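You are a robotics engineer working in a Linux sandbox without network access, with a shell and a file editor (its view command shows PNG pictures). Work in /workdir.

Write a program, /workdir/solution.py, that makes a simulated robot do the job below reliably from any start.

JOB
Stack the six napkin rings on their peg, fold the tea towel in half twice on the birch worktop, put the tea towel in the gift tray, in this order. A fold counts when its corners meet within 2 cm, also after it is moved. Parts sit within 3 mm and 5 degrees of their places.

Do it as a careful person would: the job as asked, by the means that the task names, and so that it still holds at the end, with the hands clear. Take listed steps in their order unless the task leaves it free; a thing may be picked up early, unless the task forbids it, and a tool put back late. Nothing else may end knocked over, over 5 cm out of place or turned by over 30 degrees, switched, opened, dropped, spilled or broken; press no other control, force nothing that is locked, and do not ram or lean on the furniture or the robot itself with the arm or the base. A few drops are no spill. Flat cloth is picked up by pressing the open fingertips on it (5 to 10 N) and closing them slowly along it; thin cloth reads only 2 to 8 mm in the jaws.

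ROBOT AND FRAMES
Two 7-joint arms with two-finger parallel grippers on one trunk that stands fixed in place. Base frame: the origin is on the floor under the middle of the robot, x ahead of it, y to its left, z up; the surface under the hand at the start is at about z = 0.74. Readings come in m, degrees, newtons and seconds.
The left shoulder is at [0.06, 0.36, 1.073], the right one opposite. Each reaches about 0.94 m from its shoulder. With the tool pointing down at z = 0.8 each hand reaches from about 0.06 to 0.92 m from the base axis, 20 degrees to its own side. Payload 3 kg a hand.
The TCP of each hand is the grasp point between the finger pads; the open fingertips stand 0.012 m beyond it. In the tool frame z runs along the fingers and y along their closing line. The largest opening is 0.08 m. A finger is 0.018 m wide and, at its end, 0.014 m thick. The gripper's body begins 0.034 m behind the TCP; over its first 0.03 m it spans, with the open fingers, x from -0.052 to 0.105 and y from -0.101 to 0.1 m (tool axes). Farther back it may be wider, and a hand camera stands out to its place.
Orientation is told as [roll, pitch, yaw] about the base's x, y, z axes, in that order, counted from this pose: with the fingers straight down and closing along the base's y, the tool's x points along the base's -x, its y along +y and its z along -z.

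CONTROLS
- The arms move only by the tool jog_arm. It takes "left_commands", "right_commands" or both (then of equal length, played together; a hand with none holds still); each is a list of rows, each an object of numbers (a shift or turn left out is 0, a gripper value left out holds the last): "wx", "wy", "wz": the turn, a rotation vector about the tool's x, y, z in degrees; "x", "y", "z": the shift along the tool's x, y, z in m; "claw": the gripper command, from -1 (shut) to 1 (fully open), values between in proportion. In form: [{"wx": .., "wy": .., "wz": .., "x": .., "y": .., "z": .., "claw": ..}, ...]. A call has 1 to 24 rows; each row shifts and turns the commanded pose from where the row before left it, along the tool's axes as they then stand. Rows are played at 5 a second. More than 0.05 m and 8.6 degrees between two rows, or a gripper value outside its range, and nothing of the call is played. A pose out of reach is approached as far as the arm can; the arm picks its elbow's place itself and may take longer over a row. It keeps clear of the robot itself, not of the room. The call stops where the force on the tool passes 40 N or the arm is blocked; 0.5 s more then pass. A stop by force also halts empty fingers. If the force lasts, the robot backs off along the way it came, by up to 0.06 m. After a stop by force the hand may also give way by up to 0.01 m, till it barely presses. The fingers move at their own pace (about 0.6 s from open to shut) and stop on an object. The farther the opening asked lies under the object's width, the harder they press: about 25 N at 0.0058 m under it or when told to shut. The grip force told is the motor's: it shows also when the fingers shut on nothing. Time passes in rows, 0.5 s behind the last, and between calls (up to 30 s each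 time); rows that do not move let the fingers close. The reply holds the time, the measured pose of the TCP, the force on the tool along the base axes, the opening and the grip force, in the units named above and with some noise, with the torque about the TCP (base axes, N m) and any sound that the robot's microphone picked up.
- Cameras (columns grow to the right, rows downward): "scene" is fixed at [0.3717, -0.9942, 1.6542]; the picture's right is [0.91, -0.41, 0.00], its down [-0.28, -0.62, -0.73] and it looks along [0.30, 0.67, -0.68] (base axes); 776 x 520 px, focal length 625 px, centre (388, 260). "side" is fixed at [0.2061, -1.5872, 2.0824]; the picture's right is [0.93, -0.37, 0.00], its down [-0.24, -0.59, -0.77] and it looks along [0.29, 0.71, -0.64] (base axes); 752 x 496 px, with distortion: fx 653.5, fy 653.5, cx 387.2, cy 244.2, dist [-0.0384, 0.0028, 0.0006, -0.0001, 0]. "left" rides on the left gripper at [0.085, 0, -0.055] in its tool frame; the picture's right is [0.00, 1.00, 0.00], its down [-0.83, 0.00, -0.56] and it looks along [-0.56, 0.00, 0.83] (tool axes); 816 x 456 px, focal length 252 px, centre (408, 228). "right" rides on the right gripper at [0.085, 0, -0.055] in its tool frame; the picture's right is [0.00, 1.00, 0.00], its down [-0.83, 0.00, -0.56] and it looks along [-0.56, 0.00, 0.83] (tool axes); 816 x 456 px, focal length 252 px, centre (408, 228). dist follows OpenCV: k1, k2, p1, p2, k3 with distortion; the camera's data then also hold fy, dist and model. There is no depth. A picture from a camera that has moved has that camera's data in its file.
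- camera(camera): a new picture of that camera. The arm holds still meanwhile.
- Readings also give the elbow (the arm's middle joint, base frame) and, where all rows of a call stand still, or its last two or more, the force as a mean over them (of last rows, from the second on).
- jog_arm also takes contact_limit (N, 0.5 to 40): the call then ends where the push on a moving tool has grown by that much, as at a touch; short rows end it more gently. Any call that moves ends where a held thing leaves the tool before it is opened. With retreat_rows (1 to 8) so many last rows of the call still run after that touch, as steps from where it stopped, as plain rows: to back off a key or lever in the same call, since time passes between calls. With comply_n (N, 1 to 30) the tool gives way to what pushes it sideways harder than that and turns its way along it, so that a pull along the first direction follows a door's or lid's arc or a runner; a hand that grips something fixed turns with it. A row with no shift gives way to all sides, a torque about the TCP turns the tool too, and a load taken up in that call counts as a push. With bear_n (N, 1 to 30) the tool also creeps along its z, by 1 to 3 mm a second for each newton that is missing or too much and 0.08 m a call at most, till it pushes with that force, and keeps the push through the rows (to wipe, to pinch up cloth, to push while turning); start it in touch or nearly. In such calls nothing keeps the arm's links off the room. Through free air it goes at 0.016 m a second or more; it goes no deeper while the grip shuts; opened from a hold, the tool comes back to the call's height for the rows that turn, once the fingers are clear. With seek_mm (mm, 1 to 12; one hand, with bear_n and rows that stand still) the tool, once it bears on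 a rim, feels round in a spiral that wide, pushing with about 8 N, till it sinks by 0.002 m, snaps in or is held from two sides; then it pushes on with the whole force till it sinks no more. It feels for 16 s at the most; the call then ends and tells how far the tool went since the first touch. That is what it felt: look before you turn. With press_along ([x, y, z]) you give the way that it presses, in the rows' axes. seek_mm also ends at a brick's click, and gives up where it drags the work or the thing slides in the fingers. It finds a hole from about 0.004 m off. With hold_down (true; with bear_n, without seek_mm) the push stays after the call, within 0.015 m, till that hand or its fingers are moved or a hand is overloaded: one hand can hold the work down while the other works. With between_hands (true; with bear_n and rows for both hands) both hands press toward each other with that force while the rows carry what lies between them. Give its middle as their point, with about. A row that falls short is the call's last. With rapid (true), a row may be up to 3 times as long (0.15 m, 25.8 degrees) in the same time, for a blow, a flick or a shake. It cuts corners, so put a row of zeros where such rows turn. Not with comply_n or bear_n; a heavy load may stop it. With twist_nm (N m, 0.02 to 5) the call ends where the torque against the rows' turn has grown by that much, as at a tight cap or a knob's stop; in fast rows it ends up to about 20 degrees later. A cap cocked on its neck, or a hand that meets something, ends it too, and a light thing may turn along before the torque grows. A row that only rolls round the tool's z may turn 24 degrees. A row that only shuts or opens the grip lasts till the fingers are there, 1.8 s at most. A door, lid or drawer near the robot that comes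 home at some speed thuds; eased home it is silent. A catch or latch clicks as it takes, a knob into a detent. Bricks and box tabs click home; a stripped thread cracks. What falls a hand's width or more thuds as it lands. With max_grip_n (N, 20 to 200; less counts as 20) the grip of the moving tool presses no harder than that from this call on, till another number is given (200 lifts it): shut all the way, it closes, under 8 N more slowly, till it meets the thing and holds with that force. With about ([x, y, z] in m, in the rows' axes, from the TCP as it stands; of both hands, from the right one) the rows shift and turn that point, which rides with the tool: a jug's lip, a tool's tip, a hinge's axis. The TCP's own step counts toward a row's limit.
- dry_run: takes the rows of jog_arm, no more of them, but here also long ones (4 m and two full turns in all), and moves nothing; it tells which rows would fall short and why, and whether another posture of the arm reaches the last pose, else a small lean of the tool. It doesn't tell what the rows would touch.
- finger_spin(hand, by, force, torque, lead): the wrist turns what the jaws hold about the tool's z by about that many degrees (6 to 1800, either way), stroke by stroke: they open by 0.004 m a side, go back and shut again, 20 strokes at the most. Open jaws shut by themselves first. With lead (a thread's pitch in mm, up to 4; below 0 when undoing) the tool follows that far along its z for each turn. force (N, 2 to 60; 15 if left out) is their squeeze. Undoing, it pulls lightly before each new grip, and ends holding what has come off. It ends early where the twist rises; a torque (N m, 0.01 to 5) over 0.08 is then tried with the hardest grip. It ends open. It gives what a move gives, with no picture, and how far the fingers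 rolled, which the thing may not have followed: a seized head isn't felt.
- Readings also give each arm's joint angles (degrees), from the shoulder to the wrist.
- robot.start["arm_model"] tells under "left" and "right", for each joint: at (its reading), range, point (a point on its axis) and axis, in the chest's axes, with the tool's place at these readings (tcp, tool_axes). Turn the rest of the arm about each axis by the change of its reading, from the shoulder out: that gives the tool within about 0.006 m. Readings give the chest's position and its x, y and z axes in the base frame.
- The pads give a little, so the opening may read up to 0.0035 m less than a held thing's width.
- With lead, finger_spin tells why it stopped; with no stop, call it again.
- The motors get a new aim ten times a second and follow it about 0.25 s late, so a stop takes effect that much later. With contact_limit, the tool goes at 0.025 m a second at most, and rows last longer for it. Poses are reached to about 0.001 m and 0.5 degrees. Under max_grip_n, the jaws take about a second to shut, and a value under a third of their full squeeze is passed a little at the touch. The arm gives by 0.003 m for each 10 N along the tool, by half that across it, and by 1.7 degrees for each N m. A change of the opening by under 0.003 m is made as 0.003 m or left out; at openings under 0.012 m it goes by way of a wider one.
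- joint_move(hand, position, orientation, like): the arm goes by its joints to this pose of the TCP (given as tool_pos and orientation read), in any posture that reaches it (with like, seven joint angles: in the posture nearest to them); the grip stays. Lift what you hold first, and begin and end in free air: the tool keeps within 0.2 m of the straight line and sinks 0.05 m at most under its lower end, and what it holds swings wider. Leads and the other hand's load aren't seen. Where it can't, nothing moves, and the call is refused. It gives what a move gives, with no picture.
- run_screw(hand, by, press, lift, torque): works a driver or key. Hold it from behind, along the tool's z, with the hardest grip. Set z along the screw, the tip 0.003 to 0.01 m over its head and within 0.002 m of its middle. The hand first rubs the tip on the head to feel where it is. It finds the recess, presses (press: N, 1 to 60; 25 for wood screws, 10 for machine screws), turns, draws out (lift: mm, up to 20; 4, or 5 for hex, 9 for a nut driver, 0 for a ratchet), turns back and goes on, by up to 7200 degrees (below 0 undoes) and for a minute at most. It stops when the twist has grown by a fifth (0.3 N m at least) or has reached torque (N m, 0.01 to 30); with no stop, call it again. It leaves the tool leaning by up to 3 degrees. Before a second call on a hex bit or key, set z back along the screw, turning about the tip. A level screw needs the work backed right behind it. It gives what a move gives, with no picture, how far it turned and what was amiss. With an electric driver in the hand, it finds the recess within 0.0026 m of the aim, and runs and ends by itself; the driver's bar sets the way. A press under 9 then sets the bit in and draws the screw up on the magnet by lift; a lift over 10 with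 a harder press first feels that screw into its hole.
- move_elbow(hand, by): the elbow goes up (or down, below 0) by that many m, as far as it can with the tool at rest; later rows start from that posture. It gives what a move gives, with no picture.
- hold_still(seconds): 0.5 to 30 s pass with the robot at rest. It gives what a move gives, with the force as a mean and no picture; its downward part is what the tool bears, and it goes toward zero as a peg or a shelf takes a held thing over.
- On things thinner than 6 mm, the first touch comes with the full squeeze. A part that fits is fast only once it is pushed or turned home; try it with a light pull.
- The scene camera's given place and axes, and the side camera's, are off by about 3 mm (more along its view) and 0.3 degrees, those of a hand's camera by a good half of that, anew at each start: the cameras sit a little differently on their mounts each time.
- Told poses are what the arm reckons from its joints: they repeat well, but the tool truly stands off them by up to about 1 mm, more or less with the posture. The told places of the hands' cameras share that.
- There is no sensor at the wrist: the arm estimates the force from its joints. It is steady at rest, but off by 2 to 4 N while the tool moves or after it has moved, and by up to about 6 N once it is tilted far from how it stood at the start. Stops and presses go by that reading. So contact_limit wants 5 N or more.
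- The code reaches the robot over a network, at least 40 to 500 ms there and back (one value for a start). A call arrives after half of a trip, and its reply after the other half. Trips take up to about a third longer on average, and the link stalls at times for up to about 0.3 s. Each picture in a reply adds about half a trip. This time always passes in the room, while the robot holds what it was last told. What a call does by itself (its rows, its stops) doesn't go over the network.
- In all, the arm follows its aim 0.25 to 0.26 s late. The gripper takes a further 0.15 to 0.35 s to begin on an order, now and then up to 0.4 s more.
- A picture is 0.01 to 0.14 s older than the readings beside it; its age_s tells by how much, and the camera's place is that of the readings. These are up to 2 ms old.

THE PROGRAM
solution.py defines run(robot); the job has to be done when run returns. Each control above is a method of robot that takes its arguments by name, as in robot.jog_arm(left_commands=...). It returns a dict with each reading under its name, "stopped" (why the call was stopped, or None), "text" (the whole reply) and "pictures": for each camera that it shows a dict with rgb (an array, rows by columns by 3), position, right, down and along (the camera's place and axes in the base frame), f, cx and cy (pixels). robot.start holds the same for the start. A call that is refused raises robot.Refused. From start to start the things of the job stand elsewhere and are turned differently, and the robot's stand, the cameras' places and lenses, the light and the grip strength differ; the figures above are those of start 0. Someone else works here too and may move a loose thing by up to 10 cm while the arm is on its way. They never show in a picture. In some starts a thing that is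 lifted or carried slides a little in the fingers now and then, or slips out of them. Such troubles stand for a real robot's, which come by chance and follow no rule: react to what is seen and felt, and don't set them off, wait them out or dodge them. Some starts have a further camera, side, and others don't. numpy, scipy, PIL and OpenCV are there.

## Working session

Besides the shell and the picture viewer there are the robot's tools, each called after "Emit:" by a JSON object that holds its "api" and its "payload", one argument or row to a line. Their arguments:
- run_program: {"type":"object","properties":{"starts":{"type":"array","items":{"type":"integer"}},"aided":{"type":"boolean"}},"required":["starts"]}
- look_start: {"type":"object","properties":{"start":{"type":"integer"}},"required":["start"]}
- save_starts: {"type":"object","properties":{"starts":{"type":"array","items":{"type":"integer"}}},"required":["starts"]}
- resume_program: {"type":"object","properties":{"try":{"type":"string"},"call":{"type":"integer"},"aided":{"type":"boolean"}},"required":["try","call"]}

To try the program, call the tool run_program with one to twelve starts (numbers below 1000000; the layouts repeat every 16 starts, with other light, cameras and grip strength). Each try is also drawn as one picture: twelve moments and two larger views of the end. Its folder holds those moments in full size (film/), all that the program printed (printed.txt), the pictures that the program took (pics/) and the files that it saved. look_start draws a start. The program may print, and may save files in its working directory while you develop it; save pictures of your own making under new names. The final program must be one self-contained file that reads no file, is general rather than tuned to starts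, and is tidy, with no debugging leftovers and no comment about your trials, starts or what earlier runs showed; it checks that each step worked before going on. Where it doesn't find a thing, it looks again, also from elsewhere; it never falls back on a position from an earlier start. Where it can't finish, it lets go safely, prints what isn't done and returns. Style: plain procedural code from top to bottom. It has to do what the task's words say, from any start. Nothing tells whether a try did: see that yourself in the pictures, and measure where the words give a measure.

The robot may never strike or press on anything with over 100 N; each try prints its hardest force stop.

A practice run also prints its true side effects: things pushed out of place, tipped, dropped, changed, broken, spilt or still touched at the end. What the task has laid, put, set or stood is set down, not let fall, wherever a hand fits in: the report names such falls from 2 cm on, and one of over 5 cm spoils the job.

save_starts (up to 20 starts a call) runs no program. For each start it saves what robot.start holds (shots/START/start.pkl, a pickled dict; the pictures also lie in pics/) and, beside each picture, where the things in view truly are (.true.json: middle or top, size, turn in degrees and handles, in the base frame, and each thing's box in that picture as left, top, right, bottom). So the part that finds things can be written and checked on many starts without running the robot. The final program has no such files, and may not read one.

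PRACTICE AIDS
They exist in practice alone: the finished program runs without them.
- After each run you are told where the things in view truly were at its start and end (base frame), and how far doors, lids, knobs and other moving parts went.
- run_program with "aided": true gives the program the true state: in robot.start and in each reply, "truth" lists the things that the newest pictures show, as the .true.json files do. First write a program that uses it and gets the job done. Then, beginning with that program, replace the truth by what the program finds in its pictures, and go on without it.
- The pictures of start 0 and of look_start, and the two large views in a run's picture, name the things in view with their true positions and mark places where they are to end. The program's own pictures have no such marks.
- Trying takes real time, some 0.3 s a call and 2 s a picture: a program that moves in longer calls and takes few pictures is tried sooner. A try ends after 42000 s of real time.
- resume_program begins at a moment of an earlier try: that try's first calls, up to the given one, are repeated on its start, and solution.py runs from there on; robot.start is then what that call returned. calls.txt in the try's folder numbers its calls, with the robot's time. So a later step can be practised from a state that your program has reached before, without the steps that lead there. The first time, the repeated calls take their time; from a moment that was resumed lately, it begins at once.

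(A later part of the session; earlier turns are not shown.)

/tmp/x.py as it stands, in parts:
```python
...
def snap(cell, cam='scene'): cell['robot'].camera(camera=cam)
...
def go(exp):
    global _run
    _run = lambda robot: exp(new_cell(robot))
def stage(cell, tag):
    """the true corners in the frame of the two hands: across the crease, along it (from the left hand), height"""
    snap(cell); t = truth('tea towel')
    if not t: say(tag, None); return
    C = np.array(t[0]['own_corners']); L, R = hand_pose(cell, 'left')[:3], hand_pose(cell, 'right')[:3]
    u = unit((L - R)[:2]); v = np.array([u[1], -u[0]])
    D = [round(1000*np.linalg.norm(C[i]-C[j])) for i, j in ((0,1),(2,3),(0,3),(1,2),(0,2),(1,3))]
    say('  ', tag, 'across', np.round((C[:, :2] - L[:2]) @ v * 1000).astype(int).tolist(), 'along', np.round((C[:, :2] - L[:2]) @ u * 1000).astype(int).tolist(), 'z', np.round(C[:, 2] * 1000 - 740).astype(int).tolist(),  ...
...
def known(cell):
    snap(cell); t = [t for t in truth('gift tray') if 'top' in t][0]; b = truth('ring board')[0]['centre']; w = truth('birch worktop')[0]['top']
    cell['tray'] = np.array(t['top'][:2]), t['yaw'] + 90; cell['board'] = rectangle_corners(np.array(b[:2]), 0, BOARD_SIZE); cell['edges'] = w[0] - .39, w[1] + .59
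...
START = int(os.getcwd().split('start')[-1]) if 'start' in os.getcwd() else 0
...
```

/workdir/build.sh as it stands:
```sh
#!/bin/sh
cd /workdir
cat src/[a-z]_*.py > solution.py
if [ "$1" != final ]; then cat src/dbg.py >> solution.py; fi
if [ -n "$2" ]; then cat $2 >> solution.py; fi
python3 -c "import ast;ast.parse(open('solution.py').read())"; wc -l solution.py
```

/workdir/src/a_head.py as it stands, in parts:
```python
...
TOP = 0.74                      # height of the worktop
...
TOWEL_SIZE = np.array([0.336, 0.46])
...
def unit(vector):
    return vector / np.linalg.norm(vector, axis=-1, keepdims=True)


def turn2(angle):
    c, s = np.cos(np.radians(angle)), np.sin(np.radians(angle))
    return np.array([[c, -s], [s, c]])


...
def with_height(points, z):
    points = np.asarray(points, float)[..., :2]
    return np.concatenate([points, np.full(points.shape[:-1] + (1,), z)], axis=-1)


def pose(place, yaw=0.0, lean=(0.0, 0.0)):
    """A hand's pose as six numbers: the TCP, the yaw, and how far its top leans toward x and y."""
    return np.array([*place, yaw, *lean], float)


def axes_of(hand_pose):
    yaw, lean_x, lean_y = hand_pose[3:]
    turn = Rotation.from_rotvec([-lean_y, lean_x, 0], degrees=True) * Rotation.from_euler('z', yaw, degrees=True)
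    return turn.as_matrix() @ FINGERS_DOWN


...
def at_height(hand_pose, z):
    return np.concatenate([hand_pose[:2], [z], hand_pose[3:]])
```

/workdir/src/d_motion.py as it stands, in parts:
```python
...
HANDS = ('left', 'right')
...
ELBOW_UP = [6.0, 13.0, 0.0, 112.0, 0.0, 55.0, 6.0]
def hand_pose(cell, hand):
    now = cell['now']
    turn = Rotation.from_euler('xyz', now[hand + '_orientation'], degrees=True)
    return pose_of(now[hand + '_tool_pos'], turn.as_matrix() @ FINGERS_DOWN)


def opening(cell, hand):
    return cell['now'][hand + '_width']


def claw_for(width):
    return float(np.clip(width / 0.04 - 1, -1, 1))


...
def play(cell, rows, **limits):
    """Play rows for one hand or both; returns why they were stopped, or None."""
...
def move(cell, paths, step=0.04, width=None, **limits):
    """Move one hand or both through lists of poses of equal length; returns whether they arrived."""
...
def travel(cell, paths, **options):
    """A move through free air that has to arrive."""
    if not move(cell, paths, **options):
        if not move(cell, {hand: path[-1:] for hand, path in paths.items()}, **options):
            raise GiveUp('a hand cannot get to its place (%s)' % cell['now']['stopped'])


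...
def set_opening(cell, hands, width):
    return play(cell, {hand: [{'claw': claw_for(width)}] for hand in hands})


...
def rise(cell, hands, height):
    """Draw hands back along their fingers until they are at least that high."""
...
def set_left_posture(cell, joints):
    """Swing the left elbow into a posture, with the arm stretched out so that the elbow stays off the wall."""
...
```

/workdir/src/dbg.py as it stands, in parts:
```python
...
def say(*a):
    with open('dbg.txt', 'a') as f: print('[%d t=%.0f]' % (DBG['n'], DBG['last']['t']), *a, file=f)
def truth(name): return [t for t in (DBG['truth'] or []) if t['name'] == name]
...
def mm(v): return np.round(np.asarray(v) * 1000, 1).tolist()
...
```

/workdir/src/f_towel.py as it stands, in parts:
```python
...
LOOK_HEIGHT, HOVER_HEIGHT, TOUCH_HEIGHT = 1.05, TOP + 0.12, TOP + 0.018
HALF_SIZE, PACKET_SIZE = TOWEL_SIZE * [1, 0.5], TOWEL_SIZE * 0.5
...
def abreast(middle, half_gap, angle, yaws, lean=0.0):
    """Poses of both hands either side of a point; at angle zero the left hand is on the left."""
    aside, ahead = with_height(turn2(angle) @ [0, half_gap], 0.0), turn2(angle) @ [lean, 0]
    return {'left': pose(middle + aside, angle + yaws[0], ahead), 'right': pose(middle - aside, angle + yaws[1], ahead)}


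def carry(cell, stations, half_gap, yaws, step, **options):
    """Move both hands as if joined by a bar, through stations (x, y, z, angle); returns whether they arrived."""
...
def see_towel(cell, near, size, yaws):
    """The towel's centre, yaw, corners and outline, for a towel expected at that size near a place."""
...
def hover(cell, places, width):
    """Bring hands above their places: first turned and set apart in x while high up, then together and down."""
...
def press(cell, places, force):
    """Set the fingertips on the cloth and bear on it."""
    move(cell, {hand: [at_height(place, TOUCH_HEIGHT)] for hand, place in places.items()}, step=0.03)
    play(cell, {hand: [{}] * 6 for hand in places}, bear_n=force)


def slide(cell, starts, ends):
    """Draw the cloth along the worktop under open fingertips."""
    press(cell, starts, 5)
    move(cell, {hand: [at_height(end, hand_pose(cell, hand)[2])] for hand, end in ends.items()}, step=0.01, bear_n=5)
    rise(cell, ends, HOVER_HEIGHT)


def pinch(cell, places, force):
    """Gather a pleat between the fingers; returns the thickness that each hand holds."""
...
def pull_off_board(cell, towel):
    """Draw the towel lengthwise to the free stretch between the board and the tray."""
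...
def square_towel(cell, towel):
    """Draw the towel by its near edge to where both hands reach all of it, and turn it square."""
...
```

View /workdir/view/a.png

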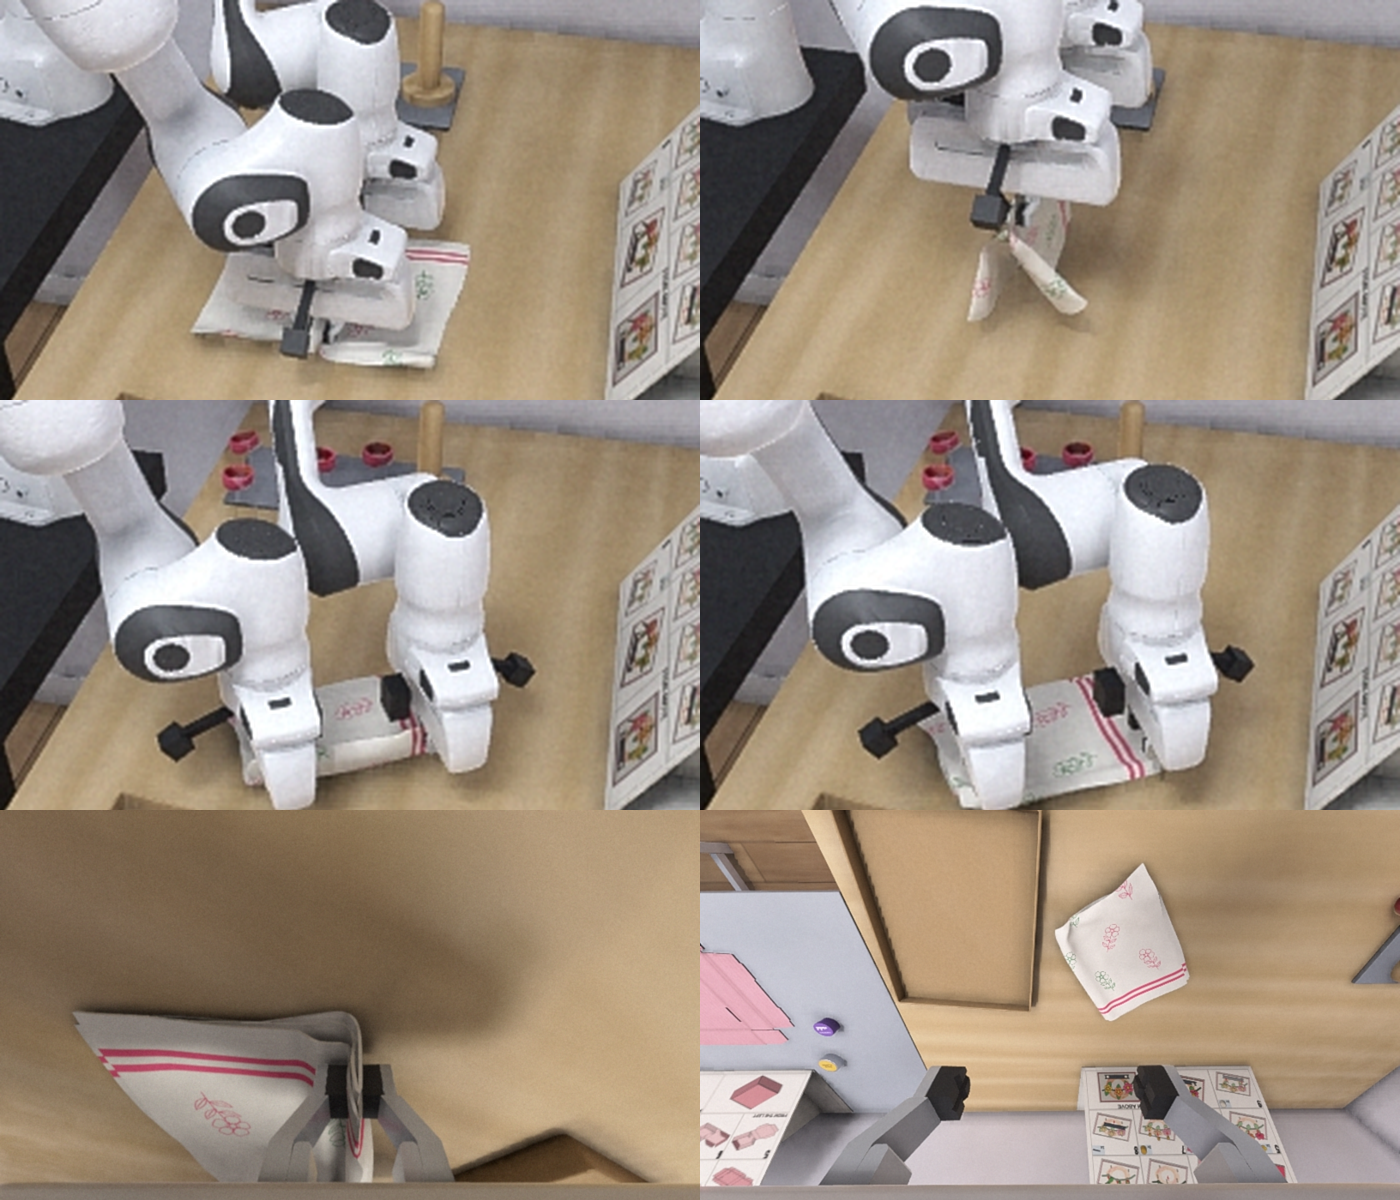

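```bash
cd /workdir; cat > exp/k.py <<'E'
def rel(cell, tag, heading, cam='scene'):
    """corner offsets about their mean: backward (longer is +) and toward the left-hand side"""
    snap(cell, cam); t = truth('tea towel')
    if not t: say(tag, None); return
    C = np.array(t[0]['own_corners']); q = (C[:, :2] - C[:, :2].mean(0)) @ turn2(heading) * 1000
    D = [round(1000*np.linalg.norm(C[i]-C[j])) for i, j in ((0,1),(2,3),(0,3),(1,2),(0,2),(1,3))]
    say('REL', tag, 'long', np.round(-q[:, 0]).astype(int).tolist(), 'side', np.round(q[:, 1]).astype(int).tolist(), 'max', max(D), 'at', np.round(C[:, :2].mean(0)*1000).astype(int).tolist(), 'top', round(t[0]['top_z'] * 1000 - 740), 'w', mm([opening(cell, h) for h in HANDS]))
    return C
def pairs(cell, tag):
    snap(cell); t = truth('tea towel')[0]; C = np.array(t['own_corners'])
    say('PAIR', tag, 'c0-c3', mm(C[0, :2] - C[3, :2]), 'c1-c2', mm(C[1, :2] - C[2, :2]), 'c3', mm(C[3, :2]), 'top', round(t['top_z'] * 1000 - 740))
    return C
def flat(cell):
    known(cell); set_left_posture(cell, ELBOW_UP)
    towel = see_towel(cell, np.array([0.64, 0.08]), TOWEL_SIZE, range(-45, 46, 3))
    if pull_off_board(cell, towel):
        towel = see_towel(cell, towel['centre'] - [0, 0.07], TOWEL_SIZE, range(-45, 46, 3))
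    return see_towel(cell, square_towel(cell, towel), TOWEL_SIZE, range(-45, 46, 3))
def fold1(cell, towel, off=-.001, w=.04, half=.138, lean=0):
    corners = towel['corners']; Y = (90., 90.)
    lengthwise = unit(corners[2] + corners[3] - corners[0] - corners[1])
    angle = np.degrees(np.arctan2(*lengthwise[::-1])) - 180
    middle = with_height(corners.mean(axis=0) + off * lengthwise, TOP)
    places = abreast(middle, half, angle, Y)
    hover(cell, places, w); pinch(cell, places, 7)
    x, y = middle[:2]; X = .535
    carry(cell, [(x, y, TOP + 0.014, angle), (x, y, 0.99, angle)], half, Y, 0.018)
    if lean:
        way = [(.205, .98, 0), (.11, .945, lean), (0, .86, lean), (-.05, .81, lean), (-.07, .805, lean)]
        carry(cell, [(x, y, 0.99, angle, 0)] + [(X, a, z, -90, l) for a, z, l in way], half, Y, 0.012); pairs(cell, 'leaned')
        carry(cell, [(X, -.07, .805, -90, lean), (X, -.068, .77, -90, 0)], half, Y, 0.012); pairs(cell, 'laid')
    else:
        way = [(.205, .98), (.11, .945), (0, .86), (-.06, .79), (-.075, .767)]
        carry(cell, [(x, y, 0.99, angle)] + [(X, a, z, -90) for a, z in way], half, Y, 0.012)
    set_opening(cell, HANDS, 0.02)
    carry(cell, [(X, -.075, .767, -90), (X, -.105, .767, -90)], half, Y, 0.012)
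    rise(cell, HANDS, .8)
    return pairs(cell, 'fold1')
def plough(cell, starts, way, width, steps, report):
    """fingertips on the table, pushed along a way"""
    for h in starts:
        if hand_pose(cell, h)[2] > .95: hover(cell, {h: starts[h]}, width)
    travel(cell, {h: [at_height(hand_pose(cell, h), .83), at_height(p, .83)] for h, p in starts.items()}, width=width)
    press(cell, starts, 5)
    for d in steps:
        move(cell, {h: [at_height(p + pose((*(d * way), 0)), hand_pose(cell, h)[2])] for h, p in starts.items()}, step=.004, bear_n=5); report(d)
    move(cell, {h: [at_height(p + pose((*((steps[-1] - .012) * way), 0)), hand_pose(cell, h)[2] + .003)] for h, p in starts.items()}, step=.005)
    rise(cell, list(starts), .83); report('off')
def fold2(cell, towel, force=10, hl=.025, hr=.027, w=.08, off=0.0, hold=None, A=0):
    corners = towel['corners']; Y = (-90., 90.)
    across = unit(corners[2] - corners[3]); angle = np.degrees(np.arctan2(*across[::-1]))
    half = (.228 - hl - hr) / 2
    middle = (corners[2] + corners[3]) / 2 + turn2(angle) @ [off, -hl - half]
    places = abreast(with_height(middle, TOP), half, angle, Y)
    hover(cell, places, w)
    if hold:
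        press(cell, places, force)
        play(cell, {h: [{'claw': claw_for(g)} for g in list(np.arange(w - .006, hold + .003, -.006)) + [hold]] + [{}] for h in HANDS}, bear_n=force)
    else: pinch(cell, places, force)
    stage(cell, 'pinch2'); snap(cell, 'left'); snap(cell, 'right')
    end = np.array([0.68, middle[1]])
    def st(back, z): return (*(end - back * turn2(A)[:, 0]), z, A)
    carry(cell, [(*middle, TOP + .014, angle), (*middle, .92, angle)], half, Y, .015); stage(cell, 'hang2')
    carry(cell, [(*middle, .92, angle), st(.27, .92), st(.15, .88), st(.04, .80), st(0, .765)], half, Y, .013); rel(cell, 'laid', A); snap(cell, 'left')
    set_opening(cell, HANDS, 0.035)
    carry(cell, [st(0, .765), st(-.035, .77), st(-.035, .8)], half, Y, .015); rel(cell, 'free', A)
    return np.array(st(0.07, 0.0)[:2])
def transfer(cell, packet, rear, w, anchor):
    corners = packet['corners']
    heading = np.degrees(np.arctan2(*(corners[2] + corners[3] - corners[0] - corners[1])[::-1])) - 90
    d = turn2(heading)[:, 0]; front = ((packet['outline'] - corners.mean(0)) @ d)
    side = (packet['outline'] - corners.mean(0)) @ turn2(heading)[:, 1]
    front = np.median(front[(abs(side) < .02) & (front > 0)]); say('front', round(front, 4), 'heading', round(heading))
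    start = corners.mean(axis=0) + (front - rear + w / 2) * d
    centre, last_heading = cell['tray'][0], cell['tray'][1] - 90
    ahead = turn2(last_heading)[:, 0]
    place = {'right': pose(with_height(start, TOP), heading + 90)}
    hover(cell, place, w)
    if anchor:
        press(cell, place, 9)
        s = -np.sign(axes_of(place['right'])[:2, 1] @ d)
        rows = []
        for g in np.arange(w - .006, .009, -.006): rows += [{'y': float(s * .003)}, {'claw': claw_for(g)}]
        play(cell, {'right': rows + [{'claw': -1.0}, {}]}, bear_n=9)
        if opening(cell, 'right') > .014 or cell['now']['stopped']: play(cell, {'right': [{'claw': -1.0}, {}]}, bear_n=9)
        start = hand_pose(cell, 'right')[:2]
    else: pinch(cell, place, 9)
    rel(cell, 'gripped', heading)
    path = [pose(with_height(start, 0.83), heading + 90)]
    path += [pose(with_height(centre + way * ahead, z), last_heading + 90) for way, z in ((-0.14, 0.83), (-0.05, 0.83), (0.055, 0.775))]
    move(cell, {'right': path}, step=0.01)
    set_opening(cell, ['right'], 0.03)
    move(cell, {'right': [pose(with_height(centre + 0.065 * ahead, z), last_heading + 90) for z in (0.785, 0.86)]}, step=0.01)
    travel(cell, {'right': [pose(with_height(cell['tray'][0] - [.0, 0], .95))]}, width=.08); rel(cell, 'end', last_heading, 'right')
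E
cat > exp/x7.py <<'E'
def exp(cell):
    k = (START - 394) // 16 * 2 + (START % 16 == 14)
    mode = k % 4
    f2 = [dict(), dict(w=.068), dict(hr=.06), dict(hr=.01), dict(hold=.024), dict(w=.04, off=-.013, force=11)][k // 2]
    say('CFG', mode, f2)
    C = fold1(cell, flat(cell), lean=40 if mode == 3 else 0)
    hem = C[:, :2].mean(0); hem[1] = C[:, 1].max()
    rep = lambda d: pairs(cell, 'push %s' % d)
    if mode in (0, 2):
        rise(cell, HANDS, .9)
        travel(cell, {'left': [pose((.55, .25, 1.05))], 'right': [pose((.5, -.1, .95))]})
        if mode == 0: plough(cell, {'right': pose((hem[0], hem[1] + .02, TOP), 90)}, np.array([0, -1.]), .08, (.017, .026), rep)
        else: plough(cell, {'right': pose((hem[0], hem[1] + .025, TOP), 0)}, np.array([0, -1.]), .0, (.017, .026), rep)
    if mode == 1:
        plough(cell, {'left': pose((hem[0] + .125, hem[1] + .02, TOP), 90), 'right': pose((hem[0] - .125, hem[1] + .02, TOP), 90)}, np.array([0, -1.]), .04, (.017, .026), rep)
        travel(cell, {'right': [pose((.42, -.12, .95), 45)], 'left': [pose((.66, .15, .95), 45)]})
    towel = see_towel(cell, np.array([.535, .02]), HALF_SIZE, range(-45, 46, 3))
    near = fold2(cell, towel, **f2)
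    rise(cell, HANDS, .95)
    travel(cell, {'left': [pose((.55, .3, 1.05))], 'right': [pose((.55, -.1, .95), 90)]})
    C = rel(cell, 'before', 0); rep = lambda d: rel(cell, 'push %s' % d, 0)
    plough(cell, {'right': pose((C[:, 0].mean() + .045, C[:, 1].max() + .018, TOP), 90)}, np.array([0, -1.]), .02, (.019, .029), rep)
    C = rel(cell, 'before', 0)
    plough(cell, {'right': pose((C[:, 0].min() - .018, C[:, 1].mean() - .05, TOP), 0)}, np.array([1., 0]), .03, (.019, .029), rep)
    C = rel(cell, 'before', 0); mid = C[:, :2].mean(0) + [.06, -.115]
    a = {'right': pose(with_height(mid, TOP), 0)}; b = {'right': pose((.55, -.03, TOP), -80)}
    travel(cell, {'right': [at_height(a['right'], .83)]}, width=.08); slide(cell, a, b); rel(cell, 'turned', -80)
    packet = see_towel(cell, np.array([.55, -.05]), PACKET_SIZE, range(-125, -34, 3))
    travel(cell, {'left': [pose((0.55, 0.25, LOOK_HEIGHT))]})
    transfer(cell, packet, *[(.028, .045, 1), (.04, .06, 1)][k % 2])
go(exp)
E
cat exp/h.py exp/k.py exp/x7.py > /tmp/x.py; ./build.sh dbg /tmp/x.py
```

```text
1242 solution.py
```

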